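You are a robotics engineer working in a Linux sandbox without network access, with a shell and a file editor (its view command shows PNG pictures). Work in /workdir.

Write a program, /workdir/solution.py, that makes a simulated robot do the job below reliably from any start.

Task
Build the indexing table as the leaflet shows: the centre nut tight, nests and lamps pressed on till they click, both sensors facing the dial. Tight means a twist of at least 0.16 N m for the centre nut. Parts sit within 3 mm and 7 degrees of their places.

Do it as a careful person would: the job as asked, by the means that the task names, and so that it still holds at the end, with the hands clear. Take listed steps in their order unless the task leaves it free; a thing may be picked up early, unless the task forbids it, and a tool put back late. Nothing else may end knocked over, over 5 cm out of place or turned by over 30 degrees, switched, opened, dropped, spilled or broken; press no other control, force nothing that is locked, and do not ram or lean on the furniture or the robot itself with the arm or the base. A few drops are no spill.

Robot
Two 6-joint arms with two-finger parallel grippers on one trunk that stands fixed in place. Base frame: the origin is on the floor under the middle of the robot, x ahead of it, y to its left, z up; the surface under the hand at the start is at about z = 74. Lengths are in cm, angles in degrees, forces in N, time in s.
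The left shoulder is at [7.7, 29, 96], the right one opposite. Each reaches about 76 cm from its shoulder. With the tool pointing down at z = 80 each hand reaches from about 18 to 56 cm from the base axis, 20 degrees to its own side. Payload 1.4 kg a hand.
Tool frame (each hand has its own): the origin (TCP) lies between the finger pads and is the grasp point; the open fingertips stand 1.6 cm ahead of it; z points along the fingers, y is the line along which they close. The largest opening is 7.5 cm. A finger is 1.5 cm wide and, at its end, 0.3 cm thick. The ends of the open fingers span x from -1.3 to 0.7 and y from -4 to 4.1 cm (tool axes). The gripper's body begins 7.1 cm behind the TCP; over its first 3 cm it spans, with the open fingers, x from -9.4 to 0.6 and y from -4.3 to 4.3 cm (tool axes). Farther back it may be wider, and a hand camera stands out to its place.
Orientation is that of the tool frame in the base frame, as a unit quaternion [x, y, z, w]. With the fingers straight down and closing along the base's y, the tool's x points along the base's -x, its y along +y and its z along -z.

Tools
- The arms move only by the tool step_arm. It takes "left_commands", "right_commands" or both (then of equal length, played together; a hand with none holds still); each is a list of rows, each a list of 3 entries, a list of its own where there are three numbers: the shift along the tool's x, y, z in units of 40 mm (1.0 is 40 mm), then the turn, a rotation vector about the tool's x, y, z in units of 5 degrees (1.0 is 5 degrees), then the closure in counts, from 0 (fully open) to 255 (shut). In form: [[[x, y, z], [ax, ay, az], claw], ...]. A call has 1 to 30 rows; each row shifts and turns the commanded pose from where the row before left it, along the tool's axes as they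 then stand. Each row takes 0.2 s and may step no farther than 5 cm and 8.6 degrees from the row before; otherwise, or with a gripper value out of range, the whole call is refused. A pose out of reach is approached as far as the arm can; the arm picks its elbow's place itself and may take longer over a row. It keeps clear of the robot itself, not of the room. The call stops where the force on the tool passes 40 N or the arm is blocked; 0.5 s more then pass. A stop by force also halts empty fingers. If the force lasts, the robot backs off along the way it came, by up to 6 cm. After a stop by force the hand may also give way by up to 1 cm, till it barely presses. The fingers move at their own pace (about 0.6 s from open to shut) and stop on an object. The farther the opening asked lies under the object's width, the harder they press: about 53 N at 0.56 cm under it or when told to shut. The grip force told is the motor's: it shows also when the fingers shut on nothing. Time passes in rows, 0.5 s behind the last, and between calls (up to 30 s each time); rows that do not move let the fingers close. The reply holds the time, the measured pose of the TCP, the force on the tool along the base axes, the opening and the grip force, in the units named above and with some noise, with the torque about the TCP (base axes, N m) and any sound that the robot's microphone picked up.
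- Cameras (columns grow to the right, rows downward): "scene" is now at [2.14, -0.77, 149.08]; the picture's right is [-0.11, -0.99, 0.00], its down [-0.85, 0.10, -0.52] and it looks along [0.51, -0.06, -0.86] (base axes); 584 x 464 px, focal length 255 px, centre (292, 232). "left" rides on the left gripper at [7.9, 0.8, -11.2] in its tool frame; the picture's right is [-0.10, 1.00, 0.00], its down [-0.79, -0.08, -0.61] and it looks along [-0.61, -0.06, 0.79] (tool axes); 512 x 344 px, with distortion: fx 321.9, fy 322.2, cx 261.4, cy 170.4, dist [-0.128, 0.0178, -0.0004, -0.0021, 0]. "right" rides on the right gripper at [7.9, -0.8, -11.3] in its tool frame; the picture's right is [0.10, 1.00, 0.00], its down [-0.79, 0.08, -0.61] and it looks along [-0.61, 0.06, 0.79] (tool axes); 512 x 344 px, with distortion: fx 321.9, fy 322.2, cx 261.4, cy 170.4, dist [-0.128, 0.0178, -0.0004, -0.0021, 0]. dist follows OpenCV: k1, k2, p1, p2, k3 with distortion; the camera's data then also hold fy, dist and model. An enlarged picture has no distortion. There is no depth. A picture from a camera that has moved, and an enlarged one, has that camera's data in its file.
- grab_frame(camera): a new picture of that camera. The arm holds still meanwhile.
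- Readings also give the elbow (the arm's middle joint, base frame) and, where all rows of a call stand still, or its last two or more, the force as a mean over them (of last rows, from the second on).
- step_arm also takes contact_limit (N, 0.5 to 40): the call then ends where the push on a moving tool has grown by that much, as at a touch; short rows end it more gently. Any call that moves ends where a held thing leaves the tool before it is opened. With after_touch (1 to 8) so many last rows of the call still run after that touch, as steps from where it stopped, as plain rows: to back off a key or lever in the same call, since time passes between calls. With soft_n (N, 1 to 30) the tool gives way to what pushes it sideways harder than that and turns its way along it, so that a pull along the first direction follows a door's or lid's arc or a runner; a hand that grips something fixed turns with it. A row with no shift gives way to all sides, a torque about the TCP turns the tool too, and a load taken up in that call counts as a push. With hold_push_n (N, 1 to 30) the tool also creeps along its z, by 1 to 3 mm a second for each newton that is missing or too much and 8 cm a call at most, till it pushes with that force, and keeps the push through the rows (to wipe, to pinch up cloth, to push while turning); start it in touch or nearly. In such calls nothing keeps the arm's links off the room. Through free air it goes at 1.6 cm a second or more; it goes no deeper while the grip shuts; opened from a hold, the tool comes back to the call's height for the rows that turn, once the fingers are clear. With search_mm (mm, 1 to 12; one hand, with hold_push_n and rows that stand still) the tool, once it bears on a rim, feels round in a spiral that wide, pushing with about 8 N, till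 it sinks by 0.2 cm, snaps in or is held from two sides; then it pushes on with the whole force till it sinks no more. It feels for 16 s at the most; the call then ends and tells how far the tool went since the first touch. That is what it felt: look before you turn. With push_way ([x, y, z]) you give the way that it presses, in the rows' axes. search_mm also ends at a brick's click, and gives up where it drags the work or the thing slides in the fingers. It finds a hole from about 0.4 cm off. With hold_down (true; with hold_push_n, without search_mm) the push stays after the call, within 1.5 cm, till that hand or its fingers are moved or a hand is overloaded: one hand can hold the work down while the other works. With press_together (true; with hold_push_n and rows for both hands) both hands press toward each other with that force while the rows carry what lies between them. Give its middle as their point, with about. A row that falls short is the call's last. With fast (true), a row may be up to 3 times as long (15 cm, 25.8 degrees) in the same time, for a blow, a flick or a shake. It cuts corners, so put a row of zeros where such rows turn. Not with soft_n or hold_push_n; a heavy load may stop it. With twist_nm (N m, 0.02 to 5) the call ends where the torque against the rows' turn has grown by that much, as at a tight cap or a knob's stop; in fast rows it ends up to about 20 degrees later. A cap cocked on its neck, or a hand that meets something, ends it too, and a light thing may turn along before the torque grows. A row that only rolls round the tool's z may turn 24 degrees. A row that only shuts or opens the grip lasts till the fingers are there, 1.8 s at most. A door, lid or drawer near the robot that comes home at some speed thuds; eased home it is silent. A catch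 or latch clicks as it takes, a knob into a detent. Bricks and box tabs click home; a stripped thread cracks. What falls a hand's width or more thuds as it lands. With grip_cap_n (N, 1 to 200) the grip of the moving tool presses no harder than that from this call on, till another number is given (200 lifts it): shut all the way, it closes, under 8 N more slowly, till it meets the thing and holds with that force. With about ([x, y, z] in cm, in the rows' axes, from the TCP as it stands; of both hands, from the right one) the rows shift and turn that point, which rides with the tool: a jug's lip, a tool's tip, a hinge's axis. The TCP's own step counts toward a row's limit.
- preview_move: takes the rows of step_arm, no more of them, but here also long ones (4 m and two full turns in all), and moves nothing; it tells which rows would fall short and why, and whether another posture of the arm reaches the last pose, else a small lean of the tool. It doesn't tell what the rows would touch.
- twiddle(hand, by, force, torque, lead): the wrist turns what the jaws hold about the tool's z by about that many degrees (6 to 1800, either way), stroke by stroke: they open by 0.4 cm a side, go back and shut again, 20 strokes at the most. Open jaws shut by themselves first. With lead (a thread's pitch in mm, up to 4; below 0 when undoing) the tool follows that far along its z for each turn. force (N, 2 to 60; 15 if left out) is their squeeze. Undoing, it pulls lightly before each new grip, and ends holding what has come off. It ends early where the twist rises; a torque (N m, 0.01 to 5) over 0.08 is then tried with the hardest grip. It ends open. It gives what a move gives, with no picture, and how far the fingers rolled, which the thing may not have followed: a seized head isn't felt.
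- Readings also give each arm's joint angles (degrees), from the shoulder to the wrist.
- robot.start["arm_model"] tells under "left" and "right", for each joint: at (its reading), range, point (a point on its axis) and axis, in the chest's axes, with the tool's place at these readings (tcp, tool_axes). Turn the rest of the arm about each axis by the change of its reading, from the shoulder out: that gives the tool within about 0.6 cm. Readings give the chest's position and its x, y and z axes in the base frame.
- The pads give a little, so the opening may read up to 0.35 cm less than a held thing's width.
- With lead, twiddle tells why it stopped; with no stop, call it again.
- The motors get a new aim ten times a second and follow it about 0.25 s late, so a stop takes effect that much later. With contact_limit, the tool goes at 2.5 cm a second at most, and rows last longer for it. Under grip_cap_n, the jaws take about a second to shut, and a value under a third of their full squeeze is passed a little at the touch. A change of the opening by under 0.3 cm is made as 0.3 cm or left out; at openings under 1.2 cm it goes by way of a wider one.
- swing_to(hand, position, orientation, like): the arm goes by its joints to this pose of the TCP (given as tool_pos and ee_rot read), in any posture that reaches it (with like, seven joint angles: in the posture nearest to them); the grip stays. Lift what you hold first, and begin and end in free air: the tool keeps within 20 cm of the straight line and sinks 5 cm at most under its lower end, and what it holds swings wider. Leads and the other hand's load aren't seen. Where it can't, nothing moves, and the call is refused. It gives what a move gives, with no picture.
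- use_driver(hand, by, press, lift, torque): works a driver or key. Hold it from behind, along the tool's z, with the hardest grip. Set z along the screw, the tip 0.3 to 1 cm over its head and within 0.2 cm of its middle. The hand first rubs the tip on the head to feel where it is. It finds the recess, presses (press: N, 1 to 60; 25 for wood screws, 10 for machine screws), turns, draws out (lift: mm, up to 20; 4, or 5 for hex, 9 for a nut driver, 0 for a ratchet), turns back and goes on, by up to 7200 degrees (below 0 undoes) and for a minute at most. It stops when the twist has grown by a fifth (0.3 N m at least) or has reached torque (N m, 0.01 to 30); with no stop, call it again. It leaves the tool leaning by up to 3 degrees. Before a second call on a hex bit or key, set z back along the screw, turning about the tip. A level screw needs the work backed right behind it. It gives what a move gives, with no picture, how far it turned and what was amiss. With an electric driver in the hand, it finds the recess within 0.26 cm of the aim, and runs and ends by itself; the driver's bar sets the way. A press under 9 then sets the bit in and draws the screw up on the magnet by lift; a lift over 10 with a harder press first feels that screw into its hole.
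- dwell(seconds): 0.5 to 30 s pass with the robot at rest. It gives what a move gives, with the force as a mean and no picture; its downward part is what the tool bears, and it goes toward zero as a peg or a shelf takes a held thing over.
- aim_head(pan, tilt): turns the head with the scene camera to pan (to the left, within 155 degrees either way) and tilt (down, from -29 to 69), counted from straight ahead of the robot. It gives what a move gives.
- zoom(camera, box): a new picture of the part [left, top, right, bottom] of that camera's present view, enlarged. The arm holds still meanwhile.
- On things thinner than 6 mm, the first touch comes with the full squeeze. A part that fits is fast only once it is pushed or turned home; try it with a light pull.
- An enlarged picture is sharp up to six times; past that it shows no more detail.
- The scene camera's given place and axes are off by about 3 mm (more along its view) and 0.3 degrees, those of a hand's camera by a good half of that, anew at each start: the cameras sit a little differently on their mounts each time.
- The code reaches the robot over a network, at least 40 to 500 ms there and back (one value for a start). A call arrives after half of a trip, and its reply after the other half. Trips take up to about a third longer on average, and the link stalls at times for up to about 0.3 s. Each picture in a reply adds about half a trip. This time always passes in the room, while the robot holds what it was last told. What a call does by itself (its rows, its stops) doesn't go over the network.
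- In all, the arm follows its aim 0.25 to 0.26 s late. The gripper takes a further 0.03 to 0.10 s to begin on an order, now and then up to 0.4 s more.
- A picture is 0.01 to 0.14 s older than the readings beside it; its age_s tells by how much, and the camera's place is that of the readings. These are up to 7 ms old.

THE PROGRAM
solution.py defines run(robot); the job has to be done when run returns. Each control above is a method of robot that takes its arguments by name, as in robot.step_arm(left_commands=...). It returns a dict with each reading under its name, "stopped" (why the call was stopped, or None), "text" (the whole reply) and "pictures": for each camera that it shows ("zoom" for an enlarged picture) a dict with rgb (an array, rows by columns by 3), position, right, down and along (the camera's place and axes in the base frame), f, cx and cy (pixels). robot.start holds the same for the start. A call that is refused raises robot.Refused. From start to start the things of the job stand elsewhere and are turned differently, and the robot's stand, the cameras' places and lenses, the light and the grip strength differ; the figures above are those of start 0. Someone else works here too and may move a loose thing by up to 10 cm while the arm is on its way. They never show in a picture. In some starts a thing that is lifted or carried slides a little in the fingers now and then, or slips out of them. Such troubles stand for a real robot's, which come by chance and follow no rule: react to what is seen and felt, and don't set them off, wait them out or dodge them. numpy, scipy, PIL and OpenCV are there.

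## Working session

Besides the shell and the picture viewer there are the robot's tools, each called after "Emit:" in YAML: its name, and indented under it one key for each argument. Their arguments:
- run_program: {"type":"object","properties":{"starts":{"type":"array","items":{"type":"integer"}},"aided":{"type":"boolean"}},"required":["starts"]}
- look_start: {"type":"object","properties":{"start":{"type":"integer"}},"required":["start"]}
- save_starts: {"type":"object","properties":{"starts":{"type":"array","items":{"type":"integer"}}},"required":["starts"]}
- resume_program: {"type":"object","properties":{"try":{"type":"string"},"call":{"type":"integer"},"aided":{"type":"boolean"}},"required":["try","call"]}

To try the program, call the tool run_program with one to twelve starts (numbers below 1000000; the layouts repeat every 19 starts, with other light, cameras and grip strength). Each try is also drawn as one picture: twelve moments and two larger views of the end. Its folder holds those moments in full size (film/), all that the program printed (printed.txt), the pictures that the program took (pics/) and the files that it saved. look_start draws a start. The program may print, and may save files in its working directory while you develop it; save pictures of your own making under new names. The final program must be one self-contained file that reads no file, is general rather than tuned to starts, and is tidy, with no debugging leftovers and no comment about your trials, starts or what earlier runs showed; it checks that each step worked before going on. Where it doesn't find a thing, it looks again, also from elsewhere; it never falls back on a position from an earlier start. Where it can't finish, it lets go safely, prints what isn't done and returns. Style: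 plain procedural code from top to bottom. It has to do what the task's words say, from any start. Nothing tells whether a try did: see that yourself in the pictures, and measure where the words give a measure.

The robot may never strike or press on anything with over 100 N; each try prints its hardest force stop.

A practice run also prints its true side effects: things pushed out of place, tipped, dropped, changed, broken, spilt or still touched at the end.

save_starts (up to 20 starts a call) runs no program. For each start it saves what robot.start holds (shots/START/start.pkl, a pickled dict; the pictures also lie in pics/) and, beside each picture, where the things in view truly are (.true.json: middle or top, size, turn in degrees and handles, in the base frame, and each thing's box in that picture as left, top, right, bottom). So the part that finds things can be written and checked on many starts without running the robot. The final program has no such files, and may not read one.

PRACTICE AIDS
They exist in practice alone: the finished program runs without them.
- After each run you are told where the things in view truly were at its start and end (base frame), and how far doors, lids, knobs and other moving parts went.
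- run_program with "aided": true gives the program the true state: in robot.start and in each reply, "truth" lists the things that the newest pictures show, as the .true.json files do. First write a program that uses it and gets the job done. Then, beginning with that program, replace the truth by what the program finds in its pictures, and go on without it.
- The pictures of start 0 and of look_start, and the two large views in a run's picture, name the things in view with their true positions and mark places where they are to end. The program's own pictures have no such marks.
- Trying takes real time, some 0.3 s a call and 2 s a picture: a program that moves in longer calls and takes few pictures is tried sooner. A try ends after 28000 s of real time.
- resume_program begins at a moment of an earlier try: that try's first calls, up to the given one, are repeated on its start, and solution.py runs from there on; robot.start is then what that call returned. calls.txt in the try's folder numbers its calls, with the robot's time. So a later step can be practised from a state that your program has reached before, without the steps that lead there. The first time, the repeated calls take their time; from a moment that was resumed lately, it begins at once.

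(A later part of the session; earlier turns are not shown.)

```bash
cd /workdir && cat src/1_geometry.py src/2_shapes.py
```

```text
"""Builds the indexing table of the leaflet with two arms and three cameras.

The head camera finds the base plate and the loose parts. Each arm is calibrated against the
base plate with its own camera. Every part is then measured on the bench, in the fingers and on
its seat by fitting a model of its edges to the hand camera's pictures.

Lengths are in cm and angles in degrees. A pose is a 4 x 4 matrix in the base frame.
"""
from collections import Counter
from contextlib import suppress
from types import SimpleNamespace

import cv2
import numpy as np
from scipy.ndimage import maximum_filter1d
from scipy.optimize import least_squares
from scipy.spatial import ConvexHull
from scipy.spatial.transform import Rotation

cv2.setNumThreads(1)


def require(condition, trouble):
    """Breaks off what is being done, so that the robot can look round and begin it again."""
    if not condition:
        raise RuntimeError(trouble)


# ---------------------------------------------------------------- geometry

def rot(axis, degrees):
    """Rotation about x, y or z; a list of angles gives a stack of matrices."""
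    angle = np.radians(np.asarray(degrees, float))
    i, j = {"x": (1, 2), "y": (2, 0), "z": (0, 1)}[axis]
    R = np.tile(np.eye(3), angle.shape + (1, 1))
    R[..., i, i] = R[..., j, j] = np.cos(angle)
    R[..., j, i] = np.sin(angle)
    R[..., i, j] = -np.sin(angle)
    return R


def frame(place=(0, 0, 0), R=np.eye(3)):
    T = np.tile(np.eye(4), np.broadcast_shapes(np.shape(place)[:-1], R.shape[:-2]) + (1, 1))
    T[..., :3, :3] = R
    T[..., :3, 3] = place
    return T


def flat(x=0, y=0, z=0, yaw=0):
    return frame((x, y, z), rot("z", yaw))


def raised(T, height):
    return flat(z=height) @ T


def apply(T, points):
    return np.asarray(points, float) @ T[:3, :3].T + T[:3, 3]


def inv(T):
    return np.linalg.inv(T)


def nudged(T, step):
    """The pose after a shift and a rotation vector along its own axes."""
    return T @ frame(step[:3], Rotation.from_rotvec(np.radians(step[3:])).as_matrix())


def step_to(A, B):
    """The shift and rotation vector along the axes of A that lead to B."""
    E = inv(A) @ B
    return np.r_[E[:3, 3], np.degrees(Rotation.from_matrix(E[:3, :3]).as_rotvec())]


def yaw_of(T):
    return np.degrees(np.arctan2(T[1, 0], T[0, 0]))


def lean_of(T):
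    return np.degrees(np.arccos(np.clip(T[2, 2], -1, 1)))


def wrapped(angle, period=360):
    return (angle + period / 2) % period - period / 2


def norm(vector):
    return np.linalg.norm(vector, axis=-1)


# ---------------------------------------------------------------- shapes of the things

BENCH_Z = 74.0
PLATE_HEIGHT = 2.6
PLATE_Z = BENCH_Z + PLATE_HEIGHT


def arc(centre, radius, start, end, count):
    angle = np.radians(np.linspace(start, end, count))
    return np.add(centre, radius * np.c_[np.cos(angle), np.sin(angle)])


def rectangle(width, depth):
    return np.array([[1, -1], [1, 1], [-1, 1], [-1, -1]]) * [width / 2, depth / 2]


def prism(outline, z0, z1, colour, pose=np.eye(4), lines="tfs", bevels=(0, 0), slop=0, convex=True):
    """A prism with bevels at its foot and top, whose edges are sharp to within slop.

    lines tells which edges show: those of its top (T: only in outline), foot, sides and dome.
    """
    side = np.roll(outline, -1, 0) - outline
    normal = side[:, ::-1] * [1, -1] / norm(side)[:, None]
    counts = np.clip(np.round(norm(side) / 0.23), 1, 30).astype(int)
    owner = np.repeat(np.arange(len(outline)), counts)
    share = np.concatenate([(np.arange(n) + 0.5) / n for n in counts])
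    planes = np.r_[np.c_[normal, np.zeros(len(normal)), -(normal * outline).sum(1)],
                   [[0, 0, 1, -z1], [0, 0, -1, z0]]]
    corners = np.array([np.c_[outline, np.full(len(outline), z)] for z in (z0, z1)])
    return dict(outline=outline, normal=normal, corners=corners, z=(z0, z1), colour=colour, pose=pose,
                points=outline[owner] + side[owner] * share[:, None], outward=normal[owner], lines=lines,
                bevels=bevels, slop=slop, planes=planes if convex and z1 > z0 else None)


def cylinder(diameter, z0, z1, colour, pose=np.eye(4), lines="tfs", bevels=(0, 0), slop=0):
    sides = int(np.clip(12 * diameter + 6.5, 16, 72))
    outline = arc((0, 0), diameter / 2 / np.cos(np.pi / sides), 0, 360, sides + 1)[:-1]
    return dict(prism(outline, z0, z1, colour, pose, lines, bevels, slop), radius=diameter / 2)


def block(width, z0, z1, colour, pose=np.eye(4), lines="tfs", bevels=(0, 0), corner=0):
    outline = rectangle(width, width)
    if corner:
        cut = [outline + (np.roll(outline, way, 0) - outline) * corner / width for way in (1, -1)]
        outline = np.stack(cut, 1).reshape(-1, 2)
    return prism(outline, z0, z1, colour, pose, lines, bevels)


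def hole(diameter, z, pose=np.eye(4), slop=0):
    return cylinder(diameter, z, z, None, pose, "t", slop=slop)


def upturned(height):
    return frame((0, 0, height), rot("y", 180))


def placed(model, T):
    return [dict(solid, pose=T @ solid["pose"]) for solid in model]


def cut_angle(radius, other, apart=7.0):
    """Half the angle of the arc that another circle cuts from a circle."""
    return np.degrees(np.arccos((apart ** 2 + radius ** 2 - other ** 2) / (2 * apart * radius)))


def base_model():
    middle, lamp = flat(1.5, -2), flat(8.5, -12.5)
    model = [prism(rectangle(21.4, 28.4), -0.6, 0, "grey", middle, "t", (0, 0.03)),
             prism(rectangle(20.8, 27.8), -PLATE_HEIGHT, -0.6, None, middle, "")]
    model += [hole(0.9, 0, middle @ flat(x, y), 0.03) for x, y in rectangle(19, 26)]
    model += [cylinder(1.2, 0, 6.5, None, bevels=(0, 0.12)), cylinder(0.75, 6.5, 7.7, None, lines="ts", slop=0.04),
              cylinder(1.2, 0, 1.2, None, flat(0, -7)), block(0.85, 1.2, 3.3, None, flat(0, -7), "ts", (0, 0.1)),
              block(1.4, 0, 1.5, None, flat(9.6, 0), bevels=(0, 0.15)),
              block(1.4, 0, 1.5, None, flat(0, 9.6), bevels=(0, 0.15)),
              cylinder(3.4, 0, 1.4, "black", lamp, "Tfs"), cylinder(1.75, 1.4, 2.1, "black", lamp, "Ts", (0, 0.12))]
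    return model


def crank_model():
    bite, rim = cut_angle(5.07, 3.78), cut_angle(3.78, 5.07)
    disc = np.r_[arc((0, 0), 3.78, rim, 360 - rim, 48)[:-1], arc((7, 0), 5.07, 180 + bite, 180 - bite, 14)[:-1]]
    return [cylinder(7.56, 0, 0.6, "red", lines="f"), cylinder(1.58, 0, 0.6, "red", flat(4.95, 0)),
            prism(rectangle(2, 1.58), 0, 0.6, "red", flat(3.95, 0), ""),
            prism(disc, 0.6, 1.38, "red", lines="t", convex=False), cylinder(0.72, 0.6, 1.42, None, flat(4.95, 0)),
            cylinder(2.56, 1.38, 2.8, "red"), block(0.88, 2.8, 2.8, None, lines="t")]


def star_model():
    bite = cut_angle(3.87, 4.95)
    slot = np.array([[4.93, -0.43], [1.72, -0.43], [1.72, 0.43], [4.93, 0.43]]) @ rot("z", 45)[:2, :2].T
    quarter = np.r_[arc((7, 0), 3.87, 180 + bite, 180 - bite, 14), slot]
    outline = np.vstack([quarter @ rot("z", turn)[:2, :2].T for turn in (0, 90, 180, 270)])
    return [prism(outline, 0, 0.8, "blue", lines="t", convex=False), cylinder(3.18, 0.8, 2.6, "blue"),
            block(2.18, 2.6, 3.3, "blue"), cylinder(1.8, 3.3, 3.6, "blue", lines="ts"), hole(1.24, 3.6, slop=0.03)]


def dial_model():
    pegs = [cylinder(1.34, 0.6, 1.2, "grey", flat(yaw=turn) @ flat(5.35), bevels=(0, 0.05)) for turn in range(0, 360, 90)]
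    return [cylinder(14.8, 0, 0.6, "grey"), *pegs, cylinder(4.16, 0.6, 2.2, "grey"), hole(1.22, 2.2)]


def nut_model():
    return [cylinder(1.75, 0, 0.47, "black", lines="fs"), cylinder(2.965, 0.47, 1.6, "black", slop=0.04),
            hole(0.88, 1.6, slop=0.05), hole(0.88, 0, upturned(0), 0.05)]


def post_model():
    """Its faces are mirrors, which look grey only where they face up."""
    faces = [(2.8, flat(z=6.2))] + [(6.2, flat(yaw=turn) @ frame((1.4, 0, 3.1), rot("y", 90))) for turn in range(0, 360, 90)]
    mirrors = [dict(prism(rectangle(length, 2.8), 0, 0, "grey", pose, ""), mirror=True) for length, pose in faces]
    return [block(2.79, 0, 6.2, None, corner=0.1), block(1.38, 6.2, 7.2, None, bevels=(0, 0.17)), *mirrors]


def sensor_model():
    lens = frame((0, 0, 1.8), rot("y", 90))
    return [block(2.6, 0, 2.7, "orange", bevels=(0.03, 0.03), corner=0.11), cylinder(1.38, 1.3, 2.2, "black", lens),
            cylinder(0.35, 2.7, 2.76, "green", flat(-0.65), "t", slop=0.03), block(1.45, 0, 0, None, lines="f")]


def lamp_model(colour):
    model = [cylinder(3.39, 0, 0.98, "black", lines="fs", slop=0.01),
             cylinder(3.4, 0.98, 3.26, colour, lines="f" if colour == "red" else "ft"),
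             cylinder(3.465, 1.3, 3.0, colour, lines="s", slop=0.03)]
    if colour == "red":
        return model + [dict(cylinder(2.6, 3.26, 4.0, colour, lines="d", slop=0.03), span=3.43)]
    return model + [cylinder(1.75, 3.26, 3.98, "black", bevels=(0, 0.03))]


def ring_model(diameter, height, bore, colour, bevels, slop):
    return [cylinder(diameter, 0, height, colour, bevels=bevels), hole(bore, height, slop=slop)]


def kind_of(model, width, tips, weight, turn=0, flats=0, alike=(), marks=()):
    """What is known of a kind of part.

    width: across it where it is gripped; tips: the usual and the greatest height of the fingertips
    over its foot; weight: in N; turn: the angle after which it looks the same again (0: it is round);
    flats: the angle between the ways in which the jaws can take it (0: any way);
    alike: other poses, in its own frame, in which its body fills the same place; marks: small edges
    that tell these apart from close by.
    """
    corners = np.vstack([apply(solid["pose"], solid["corners"]).reshape(-1, 3) for solid in model])
    return SimpleNamespace(model=model, width=width, tips=tips, weight=weight, turn=turn, flats=flats, alike=alike,
                           marks=list(marks), corners=corners, height=corners[:, 2].max(), radius=norm(corners[:, :2]).max())


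BASE = base_model()
KINDS = {
    "dial": kind_of(dial_model(), 4.16, (1.0, 1.4), 3.0, turn=90),
    "crank": kind_of(crank_model(), 2.56, (1.7, 2.0), 0.6, turn=360),
    "star wheel": kind_of(star_model(), 3.18, (1.2, 1.8), 0.6, turn=90),
    "post": kind_of(post_model(), 2.8, (4.8, 5.2), 1.0, turn=90, flats=90, alike=[upturned(6.2)]),
    "sensor": kind_of(sensor_model(), 2.6, (0.9, 1.8), 0.3, turn=360, flats=180,
                      alike=flat(z=1.35) @ frame(R=Rotation.create_group("O").as_matrix()) @ flat(z=-1.35)),
    "green lamp": kind_of(lamp_model("green"), 3.4, (1.3, 2.5), 0.3),
    "red lamp": kind_of(lamp_model("red"), 3.4, (1.3, 2.6), 0.3),
    "nest": kind_of([cylinder(3.77, 0, 1.92, "black", lines="Tfs", bevels=(0.06, 0.05))], 3.8, (0.65, 1.2), 0.2,
                    alike=[upturned(1.92)], marks=[hole(1.45, 0, upturned(0), 0.05)]),
    "nut": kind_of(nut_model(), 3.0, (0.55, 0.95), 0.2, alike=[upturned(2.07)],
                   marks=[hole(size, 0, upturned(0), 0.03) for size in (0.88, 1.78)]),
    **{shade + " workpiece": kind_of(ring_model(3.0, 2.4, 2.0, shade, (0.09, 0.04), 0), 3.0, (1.4, 1.7), 0.2,
                                     alike=[upturned(2.4)], marks=[hole(2.0, 2.4)])
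       for shade in ("blue", "green", "yellow", "red")},
    "tall bush": kind_of(ring_model(2.8, 1.8, 1.35, "yellow", (0.03, 0.05), 0.06), 2.8, (0.6, 1.1), 0.3),
    "short bush": kind_of(ring_model(2.8, 1.2, 1.3, "white", (0.03, 0.03), 0.06), 2.8, (0.35, 0.6), 0.1),
}
```

```bash
cd /workdir && cat src/3_vision.py src/4_survey.py
```

```text
# ---------------------------------------------------------------- fitting models to pictures

COLOURS = ("red", "orange", "yellow", "green", "blue", "black", "white", "grey", "bench")
BENCH_RGB = np.array([124.0, 140.0, 150.0])


def as_view(picture, gain=1.0):
    """A picture with its camera as a pose, its colours scaled by gain."""
    axes = np.array([picture["right"], picture["down"], picture["along"]], float).T
    return dict(rgb=(np.asarray(picture["rgb"]) * gain).astype(np.float32), f=picture["f"],
                centre=np.array([picture["cx"], picture["cy"]]) - 0.5,
                pose=frame(picture["position"], Rotation.from_matrix(axes).as_matrix()))


def project(view, points):
    local = apply(inv(view["pose"]), points)
    return local[..., :2] / np.maximum(local[..., 2:], 0.5) * view["f"] + view["centre"]


def on_plane(view, pixels, z):
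    pixels = np.asarray(pixels, float)
    rays = np.concatenate([(pixels - view["centre"]) / view["f"], np.ones(pixels.shape[:-1] + (1,))], -1)
    rays = rays @ view["pose"][:3, :3].T
    return view["pose"][:3, 3] + rays * (z - view["pose"][2, 3]) / np.minimum(rays[..., 2:], -1e-3)


def inside(view, pixels, margin=3):
    size = np.array(view["rgb"].shape[1::-1])
    return ((pixels > margin) & (pixels < size - 1 - margin)).all(-1)


def rim_edges(solid, eye, name):
    """The visible points of a solid's top or foot rim, as rows of place, direction and slop."""
    top = name != "f"
    up, z, bevel = 2 * top - 1, solid["z"][top], solid["bevels"][top]
    outward = solid["outward"]
    over_side = ((eye[:2] - solid["points"]) * outward).sum(1)
    over_end = up * (eye[2] - z)
    side_shows = (over_side > 0) & (solid["z"][1] > solid["z"][0])
    crease = side_shows & (over_end > 0)
    inward = np.where(crease, 0.5, (over_side + over_end > 0) == side_shows)
    return np.c_[solid["points"] - outward * (bevel * inward)[:, None], z - up * bevel * (1 - inward),
                 outward[:, ::-1] * [-1, 1], np.zeros(len(outward)),
                 solid["slop"] + crease * bevel * 0.6][(side_shows | (over_end > 0)) & ~(crease & (name == "T"))]


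def side_edges(solid, eye):
    """The visible points of a solid's upright edges, as rows of place, direction and slop."""
    facing = ((eye[:2] - solid["outline"]) * solid["normal"]).sum(1) > 0
    shows = facing | np.roll(facing, 1)
    corners, slop = solid["outline"][shows], solid["slop"] + 0.03 * (facing & np.roll(facing, 1))[shows]
    if "radius" in solid and len(corners):
        middle = np.degrees(np.arctan2(eye[1], eye[0]))
        half = np.degrees(np.arccos(min(1, solid["radius"] / norm(eye[:2]))))
        corners, slop = arc((0, 0), solid["radius"], middle - half, middle + half, 2), np.full(2, solid["slop"])
    z0, z1 = solid["z"][0] + solid["bevels"][0], solid["z"][1] - solid["bevels"][1]
    count = int(np.clip((z1 - z0) / 0.19, 2, 16))
    heights = np.tile(z0 + (z1 - z0) * (np.arange(count) + 0.5) / count, len(corners))
    return np.c_[np.repeat(corners, count, 0), heights, np.tile([0, 0, 1], (len(heights), 1)), np.repeat(slop, count)]


def dome_edges(solid, eye):
    """The outline of a dome that spans a solid's foot, as rows of place, direction and slop."""
    radius, (z0, z1), outward = solid["span"] / 2, solid["z"], solid["outward"]
    out, up = outward @ eye[:2], (eye[2] - z0) * radius / (z1 - z0)
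    rise = np.arctan2(up, out) - np.arccos(np.minimum(1, radius / np.hypot(out, up)))
    points = np.c_[radius * np.cos(rise)[:, None] * outward, z0 + (z1 - z0) * np.sin(np.maximum(rise, 0))]
    along = np.roll(points, 1, 0) - np.roll(points, -1, 0)
    return np.c_[points, along / norm(along)[:, None], np.full(len(points), solid["slop"])][rise > 0]


def model_edges(model, eye):
    """The edge points that face the eye, as rows of place, direction, slop and the solid's index."""
    edges = [np.zeros((0, 8))]
    for index, solid in enumerate(model):
        local = apply(inv(solid["pose"]), eye)
        for name in solid["lines"]:
            rows = rim_edges(solid, local, name) if name in "Ttf" else {"s": side_edges, "d": dome_edges}[name](solid, local)
            edges.append(np.c_[apply(solid["pose"], rows[:, :3]), rows[:, 3:6] @ solid["pose"][:3, :3].T,
                               rows[:, 6], np.full(len(rows), index)])
    return np.vstack(edges)


def hidden(points, eye, solids, grow, owners=-1):
    """Which points lie behind one of the convex solids, grown by so much, other than their own."""
    behind = np.zeros(len(points), bool)
    for index, solid in enumerate(solids):
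        if solid["planes"] is None:
            continue
        planes = solid["planes"] @ inv(solid["pose"])
        near = points @ planes[:, :3].T + planes[:, 3] - grow
        far = planes[:, :3] @ eye + planes[:, 3] - grow
        some = np.flatnonzero(~((near > 0) & (far > 0)).any(1) & (owners != index))
        near = near[some]
        crossing = near / np.where(np.abs(near - far) < 1e-9, 1e-9, near - far)
        behind[some] |= np.where(near > 0, crossing, 0).max(1) < np.where(far > 0, crossing, 1).min(1)
    return behind


def visible_edges(view, model, T, blockers):
    """The rows of model_edges that show in a view, their pixels, and their normals in the picture."""
    eye = apply(inv(T), view["pose"][:3, 3])
    edges = model_edges(model, eye)
    edges = edges[inside(view, project(view, apply(T, edges[:, :3])))]
    edges = edges[~hidden(edges[:, :3], eye, model, -0.03, edges[:, 7])]
    edges = edges[~hidden(apply(T, edges[:, :3]), view["pose"][:3, 3], blockers, 0.08)]
    pixels = project(view, apply(T, edges[:, :3]))
    along = project(view, apply(T, edges[:, :3] + 0.01 * edges[:, 3:6])) - pixels
    return edges, pixels, along[:, ::-1] * [1, -1] / (norm(along)[:, None] + 1e-12)


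def edge_offsets(view, pixels, normals, reach):
    """How far along each normal the nearest clear edge lies, and how much it counts."""
    if "soft" not in view:
        view["soft"] = cv2.GaussianBlur(view["rgb"], (0, 0), 0.8)
    steps = np.arange(-reach - 2, reach + 3)
    profile = 0
    for aside in (-1.5, 0, 1.5):
        spots = pixels[:, None] + steps[:, None] * normals[:, None] + aside * normals[:, None, ::-1] * [1, -1]
        profile = profile + cv2.remap(view["soft"], spots.astype(np.float32), None, cv2.INTER_LINEAR,
                                      borderMode=cv2.BORDER_REPLICATE) / 3
    slope = norm(profile[:, 2:] - profile[:, :-2]) / 2
    before, here, after, steps = slope[:, :-2], slope[:, 1:-1], slope[:, 2:], steps[2:-2]
    peaks = (here >= before) & (here > after) & (here > 1.5)
    score = peaks * here / (here + 12) * np.exp(-(steps / reach) ** 2)
    best = np.arange(len(pixels)), score.argmax(1)
    before, here, after, found = before[best], here[best], after[best], peaks[best]
    offsets = steps[best[1]] + found * 0.5 * (before - after) / np.minimum(before - 2 * here + after, -1e-6)
    return offsets, found * here / (here + 6)


def fit(view, model, T, spread, blockers=(), reaches=(6, 4, 3, 2)):
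    """Refines a pose that is known to within spread (three shifts, three turns, in its own axes).

    Gives the pose, the share of the model's edges that the picture bears out, and the
    information matrix of the picture.
    """
    prior, firmness = T, np.asarray(spread, float) ** -2
    for reach in reaches:
        edges, pixels, normals = visible_edges(view, model, T, blockers)
        if len(edges) < 10:
            return dict(pose=prior, share=0.0, info=np.zeros((6, 6)), count=0)
        points = edges[:, :3]
        pixels_per_cm = view["f"] / np.median(norm(apply(T, points) - view["pose"][:3, 3]))
        grain, slop = max(1, pixels_per_cm / 35), edges[:, 6] * pixels_per_cm
        offsets, weights = edge_offsets(view, pixels, normals, int(round(reach * grain)))
        J = np.array([((project(view, apply(nudged(T, 1e-3 * axis), points)) - pixels) * normals).sum(1)
                      for axis in np.eye(6)]).T / 1e-3
        step = np.zeros(6)
        for scale in np.maximum(reach / np.array([1, 2, 4, 5]), 0.7):
            scale = np.hypot(scale * grain, slop)
            trust = weights / (1 + ((offsets - J @ step) / scale) ** 2) ** 2 / (2 * scale) ** 2
            info = J.T @ (trust[:, None] * J)
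            step = np.linalg.solve(info + np.diag(firmness), J.T @ (trust * offsets) - firmness * step_to(prior, T))
        T = nudged(T, step)
    share = np.mean((weights > 0) & (np.abs(offsets - J @ step) < 1.2 * grain + slop))
    return dict(pose=T, share=share, info=info, count=len(points))


def fit_about(view, model, T, pivot, spread, blockers=(), reaches=(6, 4, 3, 2)):
    """A fit whose spread is told in the axes of another pose; also gives the step that this made."""
    found = fit(view, placed(model, inv(pivot) @ T), pivot, spread, blockers, reaches)
    return dict(found, pose=found["pose"] @ inv(pivot) @ T, step=step_to(pivot, found["pose"]))


def colour_classes(rgb):
    """The index in COLOURS of each pixel of a picture that is balanced on the bench."""
    hue, saturation, value = cv2.split(cv2.cvtColor(rgb, cv2.COLOR_RGB2HSV))
    warmth = (rgb[..., 0] + 1) / (rgb[..., 2] + 1)
    vivid = (saturation > 0.5) & (value * saturation > 32)
    tests = [vivid & ((hue < 13) | (hue > 320)), vivid & (hue < 36), vivid & (hue < 80), vivid & (hue < 185),
             vivid, value < 58, (warmth > 0.92) & (value > 188), warmth > 0.91]
    return np.select(tests, range(len(tests)), len(tests)).astype(np.uint8)


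def cropped(view, middle, radius, pixels_per_cm):
    """The part of a view round a point, at a given scale, with maps of its edges and colours."""
    scale = pixels_per_cm * norm(middle - view["pose"][:3, 3]) / view["f"]
    half = int(radius * pixels_per_cm * 1.25) + 8
    shift = half - project(view, middle) * scale
    warp = np.c_[scale * np.eye(2), shift]
    size = (2 * half + 1, 2 * half + 1)
    soft = cv2.GaussianBlur(view["rgb"], (0, 0), 0.4 / scale) if scale < 0.5 else view["rgb"]
    rgb = cv2.warpAffine(soft, warp, size, borderMode=cv2.BORDER_REPLICATE)
    known = cv2.warpAffine(np.ones(view["rgb"].shape[:2], np.uint8), warp, size) > 0
    soft = cv2.GaussianBlur(rgb, (0, 0), 0.7)
    dx, dy = cv2.Sobel(soft, -1, 1, 0) / 8, cv2.Sobel(soft, -1, 0, 1) / 8
    total = np.hypot(norm(dx), norm(dy))
    edges = [(norm(dx * np.cos(a) + dy * np.sin(a)) / (total + 1e-3)) ** 8 * total / (total + 8)
             for a in np.arange(8) * np.pi / 8]
    classes = colour_classes(rgb)
    colours = [(classes == i) for i in range(len(COLOURS))]
    colours[COLOURS.index("grey")] |= colours[COLOURS.index("white")]
    maps = np.array([cv2.GaussianBlur((m * known).astype(np.float32), (0, 0), 0.8) for m in edges + colours])
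    return dict(rgb=rgb, maps=maps, known=known, pose=view["pose"], f=view["f"] * scale,
                centre=view["centre"] * scale + shift)


def faces(corners):
    """The foot, the top and the sides of a prism, from its two rings of corners."""
    sides = np.stack([corners[0], np.roll(corners[0], 1, 0), np.roll(corners[1], 1, 0), corners[1]], 1)
    return [corners[0], corners[1], *sides]


def paint(canvas, corners, value, convex):
    corners = np.round(np.clip(corners, -3000, 3000) * 16).astype(np.int32)
    for polygon in [cv2.convexHull(corners.reshape(-1, 2))] if convex else faces(corners):
        cv2.fillPoly(canvas, [np.ascontiguousarray(polygon)], value, shift=4)


def silhouette(view, model, T):
    """For each pixel 1 + the index of the colour that the model has there; 255 for any, 0 for none."""
    canvas = np.zeros(view["rgb"].shape[:2], np.uint8)
    shapes = [(apply(solid["pose"], solid["corners"]), solid) for solid in placed(model, T)
              if "mirror" not in solid or solid["pose"][2, 2] > 0.6]
    for corners, solid in sorted(shapes, key=lambda shape: -norm(shape[0].reshape(-1, 3).mean(0) - view["pose"][:3, 3])):
        value = COLOURS.index(solid["colour"]) + 1 if solid["colour"] else 255
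        paint(canvas, project(view, corners), value, solid["planes"] is not None)
    return canvas


def match(crop, model, T, reach, blockers=()):
    """Slides the model's edges and colours over a crop; gives the best score and the pixel shift."""
    _, pixels, normals = visible_edges(crop, model, T, blockers)
    pixels = np.round(pixels).astype(int)
    keep = crop["known"][pixels[:, 1], pixels[:, 0]]
    if keep.sum() < 10:
        return 0.0, np.zeros(2)
    layers = np.round(np.arctan2(normals[keep, 1], normals[keep, 0]) / np.pi * 8).astype(int) % 8
    groups = [(layers, pixels[keep, 1], pixels[keep, 0], 1.0)]
    labels = silhouette(crop, model, T)
    painted = (labels > 0) & (labels < 255)
    around = (cv2.dilate(labels, np.ones((7, 7), np.uint8)) > 0) & (labels == 0)
    for area, weight in ((painted, 0.5), (around, -0.5)) if painted.any() else ():
        rows, columns = np.nonzero(area & crop["telling"])
        layers = np.where(painted, labels, np.bincount(labels[painted]).argmax())[rows, columns].astype(int) + 7
        groups.append((layers, rows, columns, weight * min(1, 3 * len(rows) / max(area.sum(), 1))))
    padded = np.pad(crop["maps"], ((0, 0), (reach, reach), (reach, reach)))
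    windows = np.lib.stride_tricks.sliding_window_view(padded, (2 * reach + 1,) * 2, (1, 2))
    score = 0
    for layers, rows, columns, weight in groups:
        pick = np.linspace(0, len(rows) - 1, min(len(rows), 250)).astype(int)
        score = score + weight * windows[layers[pick], rows[pick], columns[pick]].sum(0) / max(len(pick), 1)
    row, column = np.unravel_index(score.argmax(), score.shape)
    return float(score.max()), np.array([column, row]) - reach


def extent(model):
    """The middle of a model and the radius of a ball round it."""
    corners = np.vstack([apply(solid["pose"], solid["corners"]).reshape(-1, 3) for solid in model])
    middle = (corners.min(0) + corners.max(0)) / 2
    return middle, norm(corners - middle).max()


def telling(crop, model, T, blockers):
    """The pixels whose colour tells if the model is there: nothing is in front, nor of that colour behind."""
    sights = np.vstack([apply(T @ solid["pose"], solid["corners"]).reshape(-1, 3) for solid in model] + [crop["pose"][:3, 3]])
    in_front = [solid for solid in blockers if solid["planes"] is not None
                and (apply(inv(solid["pose"]), sights) @ solid["planes"][:, :3].T + solid["planes"][:, 3]).min(0).max() < -0.2]
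    alike = [COLOURS.index(solid["colour"]) + 1 for solid in model if solid["colour"]] + [255]
    behind, before = (silhouette(crop, solids, np.eye(4)) for solids in (blockers, in_front))
    return crop["known"] & (before == 0) & ~np.isin(behind, alike)


def ranked(view, model, guesses, radius, blockers=(), pixels_per_cm=8, level=True):
    """The guessed poses, each slid by up to radius (level or across the view), with their scores; the best first."""
    middle, size = extent(model)
    crop = cropped(view, guesses[0][:3, 3], norm(middle) + size + radius, pixels_per_cm)
    crop["telling"], results = telling(crop, model, guesses[0], blockers), []
    for T in guesses:
        score, shift = match(crop, model, T, int(radius * pixels_per_cm), blockers)
        point = apply(T, middle)
        slide = view["pose"][:3, :2] @ shift * apply(inv(view["pose"]), point)[2] / crop["f"]
        if level:
            slide = on_plane(crop, project(crop, point) + shift, point[2]) - point
        results.append((frame(slide) @ T, score))
    return sorted(results, key=lambda result: -result[1])


def search(*arguments, **options):
    return ranked(*arguments, **options)[0]


# ---------------------------------------------------------------- surveying the bench

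BENCH = [prism(rectangle(65, 130), 0, 0, "bench", lines="t")]
LEAFLET = [prism(rectangle(29.7, 42.0), -0.5, 0, "grey", frame((0, 0, 0.3), rot("y", -59)) @ flat(14.85), "t")]


def bench_gain(view):
    """Factors that give the bench top its standard colour."""
    x, y = np.meshgrid(np.arange(30, 70.0), np.arange(-55, 55.0))
    pixels = project(view, np.c_[x.ravel(), y.ravel(), np.full(x.size, BENCH_Z)])
    columns, rows = pixels[inside(view, pixels)].astype(int).T
    return BENCH_RGB / np.median(view["rgb"][rows, columns], 0)


def stitched(views):
    """One view from enlarged pieces of the same picture."""
    centre = np.max([view["centre"] for view in views], 0)
    corners = [np.round(centre - view["centre"]).astype(int) for view in views]
    height, width = views[0]["rgb"].shape[:2]
    rgb = np.zeros((*(np.max(corners, 0)[::-1] + (height, width)), 3), np.float32)
    for view, (left, top) in zip(views, corners):
        rgb[top:top + height, left:left + width] = view["rgb"]
    return dict(rgb=rgb, f=views[0]["f"], centre=centre, pose=views[0]["pose"])


def find_base(view):
    guesses = [flat(46, 0, PLATE_Z, yaw) for yaw in range(-20, 21, 4)]
    pose, _ = search(view, BASE, guesses, 24, pixels_per_cm=2.5)
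    pose, _ = search(view, BASE, [pose @ flat(yaw=yaw) for yaw in (-2, -1, 0, 1, 2)], 2, pixels_per_cm=5)
    return fit(view, BASE, pose, (2, 2, 1, 0.3, 0.3, 3), reaches=(12, 8, 5, 3, 3))


def find_leaflet(view, base):
    guesses = [base @ flat(27, 0, -PLATE_HEIGHT, yaw) for yaw in range(-20, 21, 2)]
    pose, _ = search(view, LEAFLET, guesses, 16, placed(BASE, base), pixels_per_cm=2.5)
    return fit(view, LEAFLET, pose, (2, 2, 0.3, 0.3, 2, 3))


def find_bench(view, base):
    return search(view, BENCH, [base @ flat(13.5, -2, -PLATE_HEIGHT)], 15, pixels_per_cm=1.5)[0]


def colour_spots(view, mask):
    """The pixels deepest inside the patches of a mask, a part's width apart."""
    depth = cv2.distanceTransform(cv2.medianBlur(mask.astype(np.uint8), 5), cv2.DIST_L2, 3)
    pixels_per_cm = view["f"] * view["pose"][2, 2] / (BENCH_Z - view["pose"][2, 3])
    spots = []
    while depth.max() > 0.28 * pixels_per_cm and len(spots) < 30:
        row, column = np.unravel_index(depth.argmax(), depth.shape)
        spots.append((column, row))
        cv2.circle(depth, (int(column), int(row)), int(depth.max() * 1.2 + 1.5 * pixels_per_cm), 0, -1)
    return spots


def places_to_try(job, view, kind, blockers, astray):
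    """Pixels where a missing part may show: patches of its colour that nothing known accounts for."""
    if "classes" not in view:
        view["classes"] = colour_classes(cv2.GaussianBlur(view["rgb"], (0, 0), 1.0))
    colours = [solid["colour"] for solid in KINDS[kind].model if solid["colour"] not in (None, "black")] + ["black"]
    shades = np.array([COLOURS.index(shade) for shade in (("grey", "white") if colours[0] == "grey" else colours[:1])])
    known = silhouette(view, blockers, np.eye(4))
    known = np.isin(known, [*shades + 1, 255]) if astray else known > 0
    free = (silhouette(view, BENCH, job.bench) > 0) & (cv2.dilate(known.astype(np.uint8), np.ones((7, 7), np.uint8)) == 0)
    spots = colour_spots(view, free & np.isin(view["classes"], shades))
    if astray and colours[0] == "grey":
        grid = project(view, apply(job.base, [(x, y, 3) for x in range(-8, 13, 5) for y in range(-14, 13, 5)]))
        spots += list(grid[inside(view, grid)])
    return spots


def yaws_of(kind, step=10):
    return np.arange(0, KINDS[kind].turn or step, step)


def ways_to_lie(kind, step):
    """Orientations of a part on its side."""
    bearings = range(0, 360, step) if KINDS[kind].height > 0.8 * KINDS[kind].radius else ()
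    return [rot("z", bearing) @ rot("y", 90) @ rot("z", yaw) for bearing in bearings for yaw in yaws_of(kind, 90)]


def ways_to_rest(kind, point):
    """Poses in which a part may rest round a point after a fall: standing, leaning, upside down or on its side."""
    leans = [(0, 0)] + [(bearing, lean) for lean in (15, 30) for bearing in range(0, 360, 45)]
    leans += [(bearing, 180 - lean) for bearing, lean in leans if KINDS[kind].marks]
    ways = [rot("z", bearing) @ rot("y", lean) @ rot("z", yaw - bearing) for bearing, lean in leans for yaw in yaws_of(kind, 15)]
    return frame(point, np.array(ways + ways_to_lie(kind, 10))) @ frame(-extent(KINDS[kind].model)[0])


def middle_of(kind, pose):
    """Upright axes at the middle of a part."""
    return frame(apply(pose, extent(KINDS[kind].model)[0]))


def locate(view, kind, guesses, radius, blockers, astray=False):
    """Searches near the guesses for a part that rests there; gives its fit and a score."""
    model = KINDS[kind].model
    pose, _ = search(view, model, guesses, radius, blockers)
    if astray:
        found = fit_about(view, model, pose, middle_of(kind, pose), (0.5, 0.5, 0.2, 5, 5, 8), blockers, (8, 6, 4, 3, 2))
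    else:
        found = fit(view, model, pose, (0.5, 0.5, 0.03, 0.1, 0.1, 8 if KINDS[kind].turn else 0.01), blockers)
    shown = found["count"] / len(model_edges(model, apply(inv(found["pose"]), view["pose"][:3, 3])))
    found["score"] = search(view, model, [found["pose"]], 0.15, blockers)[1] + found["share"] - 1 - max(0, 0.6 - shown)
    return found


def locate_standing(view, kind, spot, blockers):
    """The fit of a part that shows at a pixel and stands on the bench."""
    middle, size = extent(KINDS[kind].model)
    x, y, _ = on_plane(view, spot, BENCH_Z + (5.5 if kind == "post" else middle[2]))
    return locate(view, kind, [flat(x, y, BENCH_Z, yaw) for yaw in yaws_of(kind)], 0.5 * size + 0.5, blockers)


def locate_astray(view, kind, spot, blockers, ground):
    """The fit of a part that shows at a pixel and has come to rest anyhow on the ground."""
    model = KINDS[kind].model
    middle, size = extent(model)
    points = np.vstack([KINDS[kind].corners * [share, share, 1] for share in (1, 0.65, 0.35, 0.1)])
    guesses = ways_to_rest(kind, on_plane(view, spot, PLATE_Z + 1))
    found = [dict(score=-1.0)]
    for pose, _ in ranked(view, model, guesses, 0.5 * size + 0.7, pixels_per_cm=5)[:8]:
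        ray = apply(pose, middle) - view["pose"][:3, 3]
        poses = frame(np.arange(-14, 6, 0.1)[:, None] * ray / -ray[2]) @ pose
        clear = headroom(ground, poses, points) > 0
        found += [locate(view, kind, [rest], 0.5, blockers, True) for rest in poses[:-1][clear[:-1] & ~clear[1:]]]
    return max(found, key=lambda fitted: fitted["score"])


def missing_parts(job, kind=None):
    return [part for part in job.parts if part.pose is None and kind in (None, part.kind)]


def fixed_solids(job, *without):
    return scenery(job, *without) + placed(LEAFLET, job.leaflet)


def find_parts(job, view, astray, in_front=()):
    """Finds missing parts in a view: those that stand on the bench or, if astray, that rest anywhere."""
    for kind in (kind for kind in KINDS if missing_parts(job, kind)):
        blockers, ground = fixed_solids(job) + list(in_front), cv2.erode(height_map(scenery(job)), np.ones((5, 5)))
        found = [locate_astray(view, kind, spot, blockers, ground) if astray else locate_standing(view, kind, spot, blockers)
                 for spot in places_to_try(job, view, kind, blockers, astray)]
        log('  find', kind, astray, [round(float(f['score']), 2) for f in sorted(found, key=lambda f: -f['score'])[:6]]) if astray else None
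        for best in sorted((fitted for fitted in found if fitted["score"] > 0.5), key=lambda fitted: -fitted["score"]):
            others = [part.pose[:3, 3] for part in job.parts if part.kind == kind and part.pose is not None]
            for part in missing_parts(job, kind)[:1]:
                if all(norm(best["pose"][:3, 3] - other) > 2.5 for other in others):
                    part.pose, part.astray = best["pose"], astray


def in_sight(job, view, part):
    """Whether a view shows most of the place where a part is thought to be."""
    shown, bare = (len(visible_edges(view, KINDS[part.kind].model, raised(part.pose, 0.1), solids)[0])
                   for solids in (fixed_solids(job, part), ()))
    return shown > 0.5 * bare


def sighted_at(job, view, part, pose):
    """The fit of a part near a pose, however it is turned there."""
    guesses = [pose @ flat(yaw=yaw) for yaw in yaws_of(part.kind)]
    return locate(view, part.kind, guesses, 0.6, fixed_solids(job, part), part.astray)


def park(job, arm):
    """Takes a hand out of the head camera's way."""
    side = SIDES[arm.hand]
    pose = frame((14, 58 * side, 101), tool_turn(60 * side, 0))
    if norm(tool_pose(arm)[:3, 3] - pose[:3, 3]) < 3:
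        return
    if job.base is None:
        follow(job, arm, forward(arm.hand, np.linspace(arm.motors, inverse(arm.hand, pose)[0], 20)))
    else:
        travel(job, arm, pose)


def bench_pictures(job):
    """The head camera's whole view, and its view of the bench enlarged four times."""
    for arm in job.arms.values():
        park(job, arm)
    picture = job.robot.grab_frame(camera="scene")["pictures"]["scene"]
    gain = bench_gain(as_view(picture))
    wide = as_view(picture, gain)
    size = np.array(wide["rgb"].shape[1::-1])
    piece = size // 4
    corners = project(wide, [(x, y, z) for x in (20, 86) for y in (-74, 74) for z in (BENCH_Z, BENCH_Z + 7)])
    low, high = np.clip(corners.min(0), 0, size), np.clip(corners.max(0), 0, size)
    starts = [np.linspace(a, b - n, int(np.ceil((b - a) / (n - 2)))).astype(int) for a, b, n in zip(low, high, piece)]
    boxes = [np.r_[left, top, (left, top) + piece].tolist() for left in starts[0] for top in starts[1]]
    close = stitched([as_view(job.robot.zoom(camera="scene", box=box)["pictures"]["zoom"], gain) for box in boxes])
    return wide, close
```

```bash
cd /workdir && cat src/5_arms.py
```

```text
# ---------------------------------------------------------------- the arms

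SIDES = {"left": 1, "right": -1}
UPPER_ARM = 26.4
FOREARM = np.array([-6, 0, 24.5])
WRIST = 7.4
HAND = np.array([4.4, 0, 16.63])
FULL_STRETCH = 51.1    # from the shoulder to the wrist; beyond it the arm is too straight to be steered
JOINT_RANGE = np.array([[-145, -88, 2, -88, -88, -118], [145, 118, 175, 88, 88, 118]])
STIFFNESS = np.radians([80, 80, 80, 10, 10, 10])            # N m for each degree that a joint is off its aim
FRICTION = np.array([0.18, 0.7, 0.4, 0.33, 0.27, 0.25])    # how far a moving joint trails its aim
BACKLASH = np.array([0.14, 0, 0, 0, 0.05, 0.05])
SHAKE = np.r_[np.linspace(2.0, 0.45, 12) * (-1) ** np.arange(1, 13), 0]    # in units of friction
OPENING = 7.5
LIGHT_GRIP, FIRM_GRIP = 25, 200
PAD = np.array([0.07, 0, 1.1])     # the middle of the fingertips' pads in the tool frame

# An arm's errors: six joint offsets, a shift of the shoulder, three sags, six of the camera's mount.
USUAL_ERRORS = np.r_[np.zeros(9), 0.2, 0.25, 0.05, np.zeros(6)]
ERROR_SPREAD = np.r_[0.6, 0.6, 0.6, 3, 3, 4, 1, 1, 0.5, [0.12] * 3, [0.12] * 3, [0.17] * 3]


def shoulder(hand):
    return np.array([6, 30 * SIDES[hand], 96.0])


def forward(hand, joints):
    """The tool's pose at these joint angles; a list of them gives a stack of poses."""
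    swing, lift, elbow, pitch, yaw, roll = np.asarray(joints, float).T
    wrist = rot("y", lift + elbow + pitch)
    R = wrist @ rot("x", yaw) @ rot("z", roll)
    place = [2, 0, 0] + rot("y", lift)[..., 2] * UPPER_ARM + rot("y", lift + elbow) @ FOREARM
    return frame(shoulder(hand), rot("z", swing)) @ frame(place + wrist[..., 2] * WRIST + R @ HAND, R)


def inverse(hand, T):
    """The joint angles for a pose or a stack of poses, and how far the arm has to stretch."""
    x, y, z = (T[..., :3, 3] - T[..., :3, :3] @ HAND - shoulder(hand)).T
    swing = np.degrees(np.arctan2(y, x))
    R = rot("z", -swing) @ T[..., :3, :3]
    pitch = np.arctan2(R[..., 0, 2], R[..., 2, 2]) % (2 * np.pi)
    out, up = np.hypot(x, y) - 2 - WRIST * np.sin(pitch), z - WRIST * np.cos(pitch)
    stretch, fore = np.hypot(out, up), norm(FOREARM)
    span = np.clip(stretch, 5, FULL_STRETCH)
    bend = np.arccos((span ** 2 - UPPER_ARM ** 2 - fore ** 2) / (2 * UPPER_ARM * fore))
    lift = np.arctan2(out, up) - np.arctan2(fore * np.sin(bend), UPPER_ARM + fore * np.cos(bend))
    elbow = bend + np.arctan2(-FOREARM[0], FOREARM[2])
    rest = [lift, elbow, pitch - lift - elbow, -np.arcsin(R[..., 1, 2]), np.arctan2(R[..., 1, 0], R[..., 1, 1])]
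    return np.stack([swing, *np.degrees(rest)], -1), stretch


def tool_turn(yaw, tilt):
    """Fingers down and closing level, leaning by tilt toward the bearing yaw."""
    return rot("z", yaw) @ rot("y", -np.asarray(tilt, float)) @ np.diag([-1.0, 1, -1])


def joint_errors(errors, joints):
    """What the true joint angles have beyond the motors': offsets, and sag under the arm's weight."""
    angles = np.radians(np.cumsum(joints[..., 1:4], -1) + [0, -13.8, 0])
    levers = np.cumsum((np.sin(angles) * [2.6, 2.5, 1.5])[..., ::-1], -1)[..., ::-1] - [4, 2.5, 0.4]
    extra = np.zeros(joints.shape)
    extra[..., 1:4] = levers * errors[9:12]
    return errors[:6] + extra


def true_pose(arm, joints, errors):
    return frame(errors[6:9]) @ forward(arm.hand, joints + joint_errors(errors, joints))


def tool_pose(arm):
    return true_pose(arm, arm.motors + arm.slack, arm.errors)


def camera_pose(arm):
    return tool_pose(arm) @ nudged(arm.mount, arm.errors[12:])


def read_pose(hand, reply):
    return frame(reply[hand + "_tool_pos"], Rotation.from_quat(reply[hand + "_ee_rot"]).as_matrix())


def read_joints(hand, reply):
    """The motors' angles, refined by the finer reading of the tool's pose."""
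    told = np.delete(reply[hand + "_joint angles"], 2) - [0, 0, 0, 0, 90, 0]
    joints = told * np.where([1, 0, 0, 0, 1, 1], -SIDES[hand], 1)
    pose, *others = forward(hand, joints + np.vstack([np.zeros(6), 0.1 * np.eye(6)]))
    weights = np.repeat([3, 1], 3)
    slopes = np.array([weights * step_to(pose, other) / 0.1 for other in others])
    miss = weights * step_to(pose, read_pose(hand, reply))
    return joints + np.linalg.solve(slopes @ slopes.T + np.eye(6), slopes @ miss)


def new_arm(hand, start):
    motors, gap = read_joints(hand, start), start[hand + "_finger_gap"]
    mount = inv(read_pose(hand, start)) @ as_view(start["pictures"][hand])["pose"]
    return SimpleNamespace(hand=hand, motors=motors, aim=motors, slack=np.zeros(6), droop=np.zeros(6),
                           mount=mount, body=np.r_[filling(BODY, 1.6), filling(camera_housing(mount), 0.8)],
                           errors=USUAL_ERRORS, sightings=[], gap=gap, asked_gap=gap, gain=1.0, load=None, hold=None)


def take_readings(job, reply):
    for arm in job.arms.values():
        motors = read_joints(arm.hand, reply)
        arm.slack = np.clip(arm.slack - (motors - arm.motors), -BACKLASH, BACKLASH)
        arm.motors, arm.gap = motors, reply[arm.hand + "_finger_gap"]
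        if arm.load is not None:
            heard = str(reply.get("heard"))
            arm.load.clicked = "snap" in heard or (arm.load.clicked and "pop" not in heard)
    return reply


def bearing(arm, joints, push=0.0):
    """How far aims must lie off these joint angles to carry the load and press it down by so many newtons."""
    weight, point = (0, PAD) if arm.load is None else (KINDS[arm.load.kind].weight, arm.hold[:3, 3])
    here, *others = [forward(arm.hand, joints + turn)[..., 2, :] @ np.r_[point, 1]
                     for turn in np.vstack([np.zeros(6), 0.01 * np.eye(6)])]
    levers = (np.stack(others, -1) - here[..., None]) / 100 / np.radians(0.01)
    return arm.droop + (weight - push) * levers / STIFFNESS


def stay(job, arm, joints=None):
    """Tells an arm to be where it is, or at joint angles near by, so that its aim is known."""
    joints = arm.motors if joints is None else joints
    aim = joints + bearing(arm, joints)
    pose, arm.aim = forward(arm.hand, aim), arm.motors
    with suppress(job.robot.Refused):
        take_readings(job, job.robot.swing_to(hand=arm.hand, position=pose[:3, 3].tolist(),
                                              orientation=Rotation.from_matrix(pose[:3, :3]).as_quat().tolist()))
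        arm.aim = aim


def play(job, arm, aims, **options):
    """Plays rows through these joint angles, until they end or are stopped."""
    closure, rows = int(round(255 * (1 - arm.asked_gap / OPENING))), []
    for aim in aims:
        step = step_to(*forward(arm.hand, [arm.aim, aim]))
        count = int(max(norm(step[:3]) / 4.6, norm(step[3:]) / 8)) + 1
        poses = forward(arm.hand, np.linspace(arm.aim, aim, count + 1))
        rows += [[(step[:3] / 4).tolist(), (step[3:] / 5).tolist(), closure] for step in map(step_to, poses, poses[1:])]
        arm.aim = aim
    for first in range(0, len(rows), 30):
        reply = take_readings(job, job.robot.step_arm(**{arm.hand + "_commands": rows[first:first + 30]}, **options))
        if not reply["stopped"] and "out of reach" in reply["text"]:
            reply = dict(reply, stopped="out of reach")
        if reply["stopped"]:
            slipped = "left the tool" in reply["stopped"]
            if slipped:
                arm.load = None
            stay(job, arm)
            require(not slipped, "it slipped out of the fingers")
            break
    return reply


def paced(arm, aims, pace):
    """Aims along the same way, at most pace apart, with a soft start and end."""
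    aims = np.vstack([arm.aim, aims])
    poses = forward(arm.hand, aims)
    steps = np.array(list(map(step_to, poses, poses[1:])))
    effort = np.r_[0, np.cumsum(np.maximum(norm(steps[:, :3]) / pace, norm(steps[:, 3:]) / 7.5) + 1e-6)]
    count = int(np.ceil(effort[-1])) + 1
    speed = np.minimum(np.minimum(np.arange(count), np.arange(count)[::-1]) + 1, 2.0)
    marks = np.cumsum(speed) / speed.sum() * effort[-1]
    return np.array([np.interp(marks, effort, angles) for angles in aims.T]).T


def wanted_angles(arm, poses):
    """Where the motors would have to stand for these poses of the true tool, and the arm's stretch."""
    joints, stretch = inverse(arm.hand, frame(-arm.errors[6:9]) @ np.array(poses))
    return joints - joint_errors(arm.errors, joints), stretch


def motor_angles(arm, poses):
    return np.clip(wanted_angles(arm, poses)[0], *(JOINT_RANGE + [[1], [-1]]))


def leading(arm, poses, push=0.0, share=1.0):
    """Aims that lead the true tool through poses, ahead of each joint by a share of its friction."""
    goals = motor_angles(arm, poses)
    reached, way, aims = arm.motors + arm.slack, np.zeros(6), []
    for goal in goals:
        moving = np.abs(goal - reached) > 0.05
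        reached, way = np.where(moving, goal, reached), np.where(moving, np.sign(goal - reached), way)
        aims.append(reached + way * (share * FRICTION + BACKLASH))
    return aims + bearing(arm, goals, push)


def follow(job, arm, poses, pace=4.0):
    require(not play(job, arm, paced(arm, leading(arm, poses), pace))["stopped"], "the arm met something")


def line(start, end):
    """Poses on the straight way to end, about a centimetre apart."""
    step = step_to(start, end)
    count = int(max(norm(step[:3]), norm(step[3:]) / 4)) + 1
    return [nudged(start, step * share) for share in np.arange(1, count + 1) / count]


def move(job, arm, goal, pace=2.0):
    follow(job, arm, line(tool_pose(arm), goal), pace)


def settle(job, arm, goal, learning=0.0):
    """Moves to a near pose, where a fading shake frees the joints of their friction and play.

    In free air, a share of what the joints then rest off their goal is learnt as their droop.
    """
    stay(job, arm)
    joints = motor_angles(arm, goal)
    shake = SHAKE[:, None] * (FRICTION + BACKLASH) * [1, 1, 1, -1, 1, 1]
    play(job, arm, np.r_[paced(arm, leading(arm, line(tool_pose(arm), goal)), 1.5), joints + bearing(arm, joints) + shake])
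    arm.slack = np.zeros(6)
    arm.droop = arm.droop + learning * np.clip(joints - arm.motors, -0.7, 0.7)


def creep(job, arm, goal):
    """Moves to a near pose without passing it, making up bit by bit for what the joints trail."""
    stay(job, arm)
    joints = motor_angles(arm, goal)
    play(job, arm, paced(arm, leading(arm, line(tool_pose(arm), goal), share=0.5), 1.0))
    for count in range(6):
        miss = joints - arm.motors - arm.slack
        if norm(tool_pose(arm)[:3, 3] - true_pose(arm, joints, arm.errors)[:3, 3]) < 0.12:
            break
        way, lag = np.sign(miss), arm.aim - bearing(arm, joints) - arm.motors
        lead = way * np.clip(way * lag, 0.5 * FRICTION, 2.2 * FRICTION)
        play(job, arm, [np.where(np.abs(miss) > 0.04, arm.aim - lag + lead + miss, arm.aim)] * 2)


def lower(job, arm, goal, push):
    """A short, slow move that ends pressing down by so many newtons."""
    joints = motor_angles(arm, goal)
    lead = np.clip((joints - arm.motors) / 0.15, -1, 1) * (FRICTION + BACKLASH)
    going = np.linspace(arm.motors, joints, 6)[1:] + lead + bearing(arm, joints)
    play(job, arm, np.r_[going, np.linspace(going[-1], joints + bearing(arm, joints, push), 4)[1:]])


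def set_gap(job, arm, gap, **options):
    arm.asked_gap = min(gap, OPENING)
    play(job, arm, [arm.aim], **options)


# ---------------------------------------------------------------- the gripper and its camera

def hull(corners):
    corners = np.array(corners, float)
    planes = np.unique(ConvexHull(corners).equations.round(6), axis=0)
    return dict(corners=corners, planes=planes, pose=np.eye(4), colour=None)


def box(xs, ys, zs):
    return hull([(x, y, z) for x in xs for y in ys for z in zs])


def finger(side):
    """A finger whose inner face lies at y = 0."""
    sections = [(1.62, -0.45, 0.4, 0.3), (1.42, -0.75, 0.58, 0.35), (-1, -3.1, 0.65, 0.9), (-3.7, -5.8, 0.7, 1.9),
                (-5.3, -7.4, 0.7, 2.5)]
    return hull([(x, side * y, z) for z, back, front, thick in sections for x in (back, front) for y in (0, thick)])


def camera_housing(mount):
    """A cube behind the camera, and its stalk."""
    cube = dict(box((-1.05, 1.05), (-1.05, 1.05), (-2.1, 0)), pose=mount)
    ends = np.array([[0, 0, mount[2, 3] - 0.8], apply(mount, (0, 0, -1))])
    return [cube, hull([end + (0, y, z) for end in ends for y in (-0.6, 0.6) for z in (-0.6, 0.6)])]


def filling(solids, spacing):
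    """Points spread through convex solids."""
    points = []
    for solid in solids:
        corners = apply(solid["pose"], solid["corners"].reshape(-1, 3))
        shares = np.linspace(0, 1, int(norm(np.ptp(corners, axis=0)) / spacing) + 2)[:, None, None, None]
        points.append((corners[:, None] * (1 - shares) + corners[None] * shares).reshape(-1, 3))
    points = np.vstack(points)
    return points[np.unique(np.round(points / spacing), axis=0, return_index=True)[1]]


FINGERS = {side: finger(side) for side in (1, -1)}
BODY = [box((-9.4, 0.7), (-5.5, 5.5), (-7.1, -5.3)), box((-9.4, 0.7), (-4.5, 4.5), (-21, -7.1))]
FINGER_POINTS = filling([FINGERS[1]], 0.6)
SIGHT_LINE = np.vstack([np.linspace((7.9, 0, -11.2), (1.2, y, -0.5), 14) for y in (-1, 0, 1)])


def fingers_at(gap):
    return [dict(FINGERS[side], pose=flat(y=side * gap / 2)) for side in (1, -1)]


def finger_points(gap):
    points = FINGER_POINTS + [0, gap / 2, 0]
    return np.r_[points, points * [1, -1, 1]]


def in_the_way(arm):
    """The solids of a hand that hide things from its camera: the fingers, their carriage and what they hold."""
    solids = fingers_at(arm.gap) + BODY[:1]
    if arm.load is not None:
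        solids += placed(KINDS[arm.load.kind].model, arm.hold)
    return placed(solids, tool_pose(arm))


def hand_view(job, arm, middle=None, radius=None):
    """A picture of the hand's camera: all of it, or enlarged round a ball."""
    wide = job.wide[arm.hand]
    size = np.array(wide["rgb"].shape[1::-1], float)
    centre, half = size / 2, size / 2
    if middle is not None:
        view = dict(wide, pose=camera_pose(arm))
        half = half * np.clip(radius * wide["f"] / norm(middle - view["pose"][:3, 3]) / half[1], 0.25, 1)
        centre = np.clip(project(view, middle), half, size - half)
    picture = job.robot.zoom(camera=arm.hand, box=np.r_[centre - half, centre + half].tolist())["pictures"]["zoom"]
    return dict(as_view(picture, arm.gain), pose=camera_pose(arm))


def note_sighting(job, arm, found):
    """Keeps a fit of the base plate for the arm's calibration."""
    scatter = np.linalg.inv(found["info"] + 1e-3 * np.eye(6)) + np.diag(np.repeat([0.04, 0.08], 3) ** 2)
    arm.sightings.append((arm.motors + arm.slack, inv(camera_pose(arm)) @ found["pose"],
                          np.linalg.inv(np.linalg.cholesky(scatter))))


def calibrate(job, arm):
    """Fits the arm's errors to all its sightings of the base plate."""
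    joints, seen, weights = map(np.array, zip(*arm.sightings))

    def residuals(errors):
        miss = inv(job.base) @ true_pose(arm, joints, errors) @ nudged(arm.mount, errors[12:]) @ seen
        steps = np.c_[miss[:, :3, 3], np.degrees(Rotation.from_matrix(miss[:, :3, :3]).as_rotvec())]
        return np.r_[(weights @ steps[..., None]).ravel(), (errors - USUAL_ERRORS) / ERROR_SPREAD]

    arm.errors = least_squares(residuals, arm.errors, loss="soft_l1", f_scale=2, x_scale=ERROR_SPREAD).x
```

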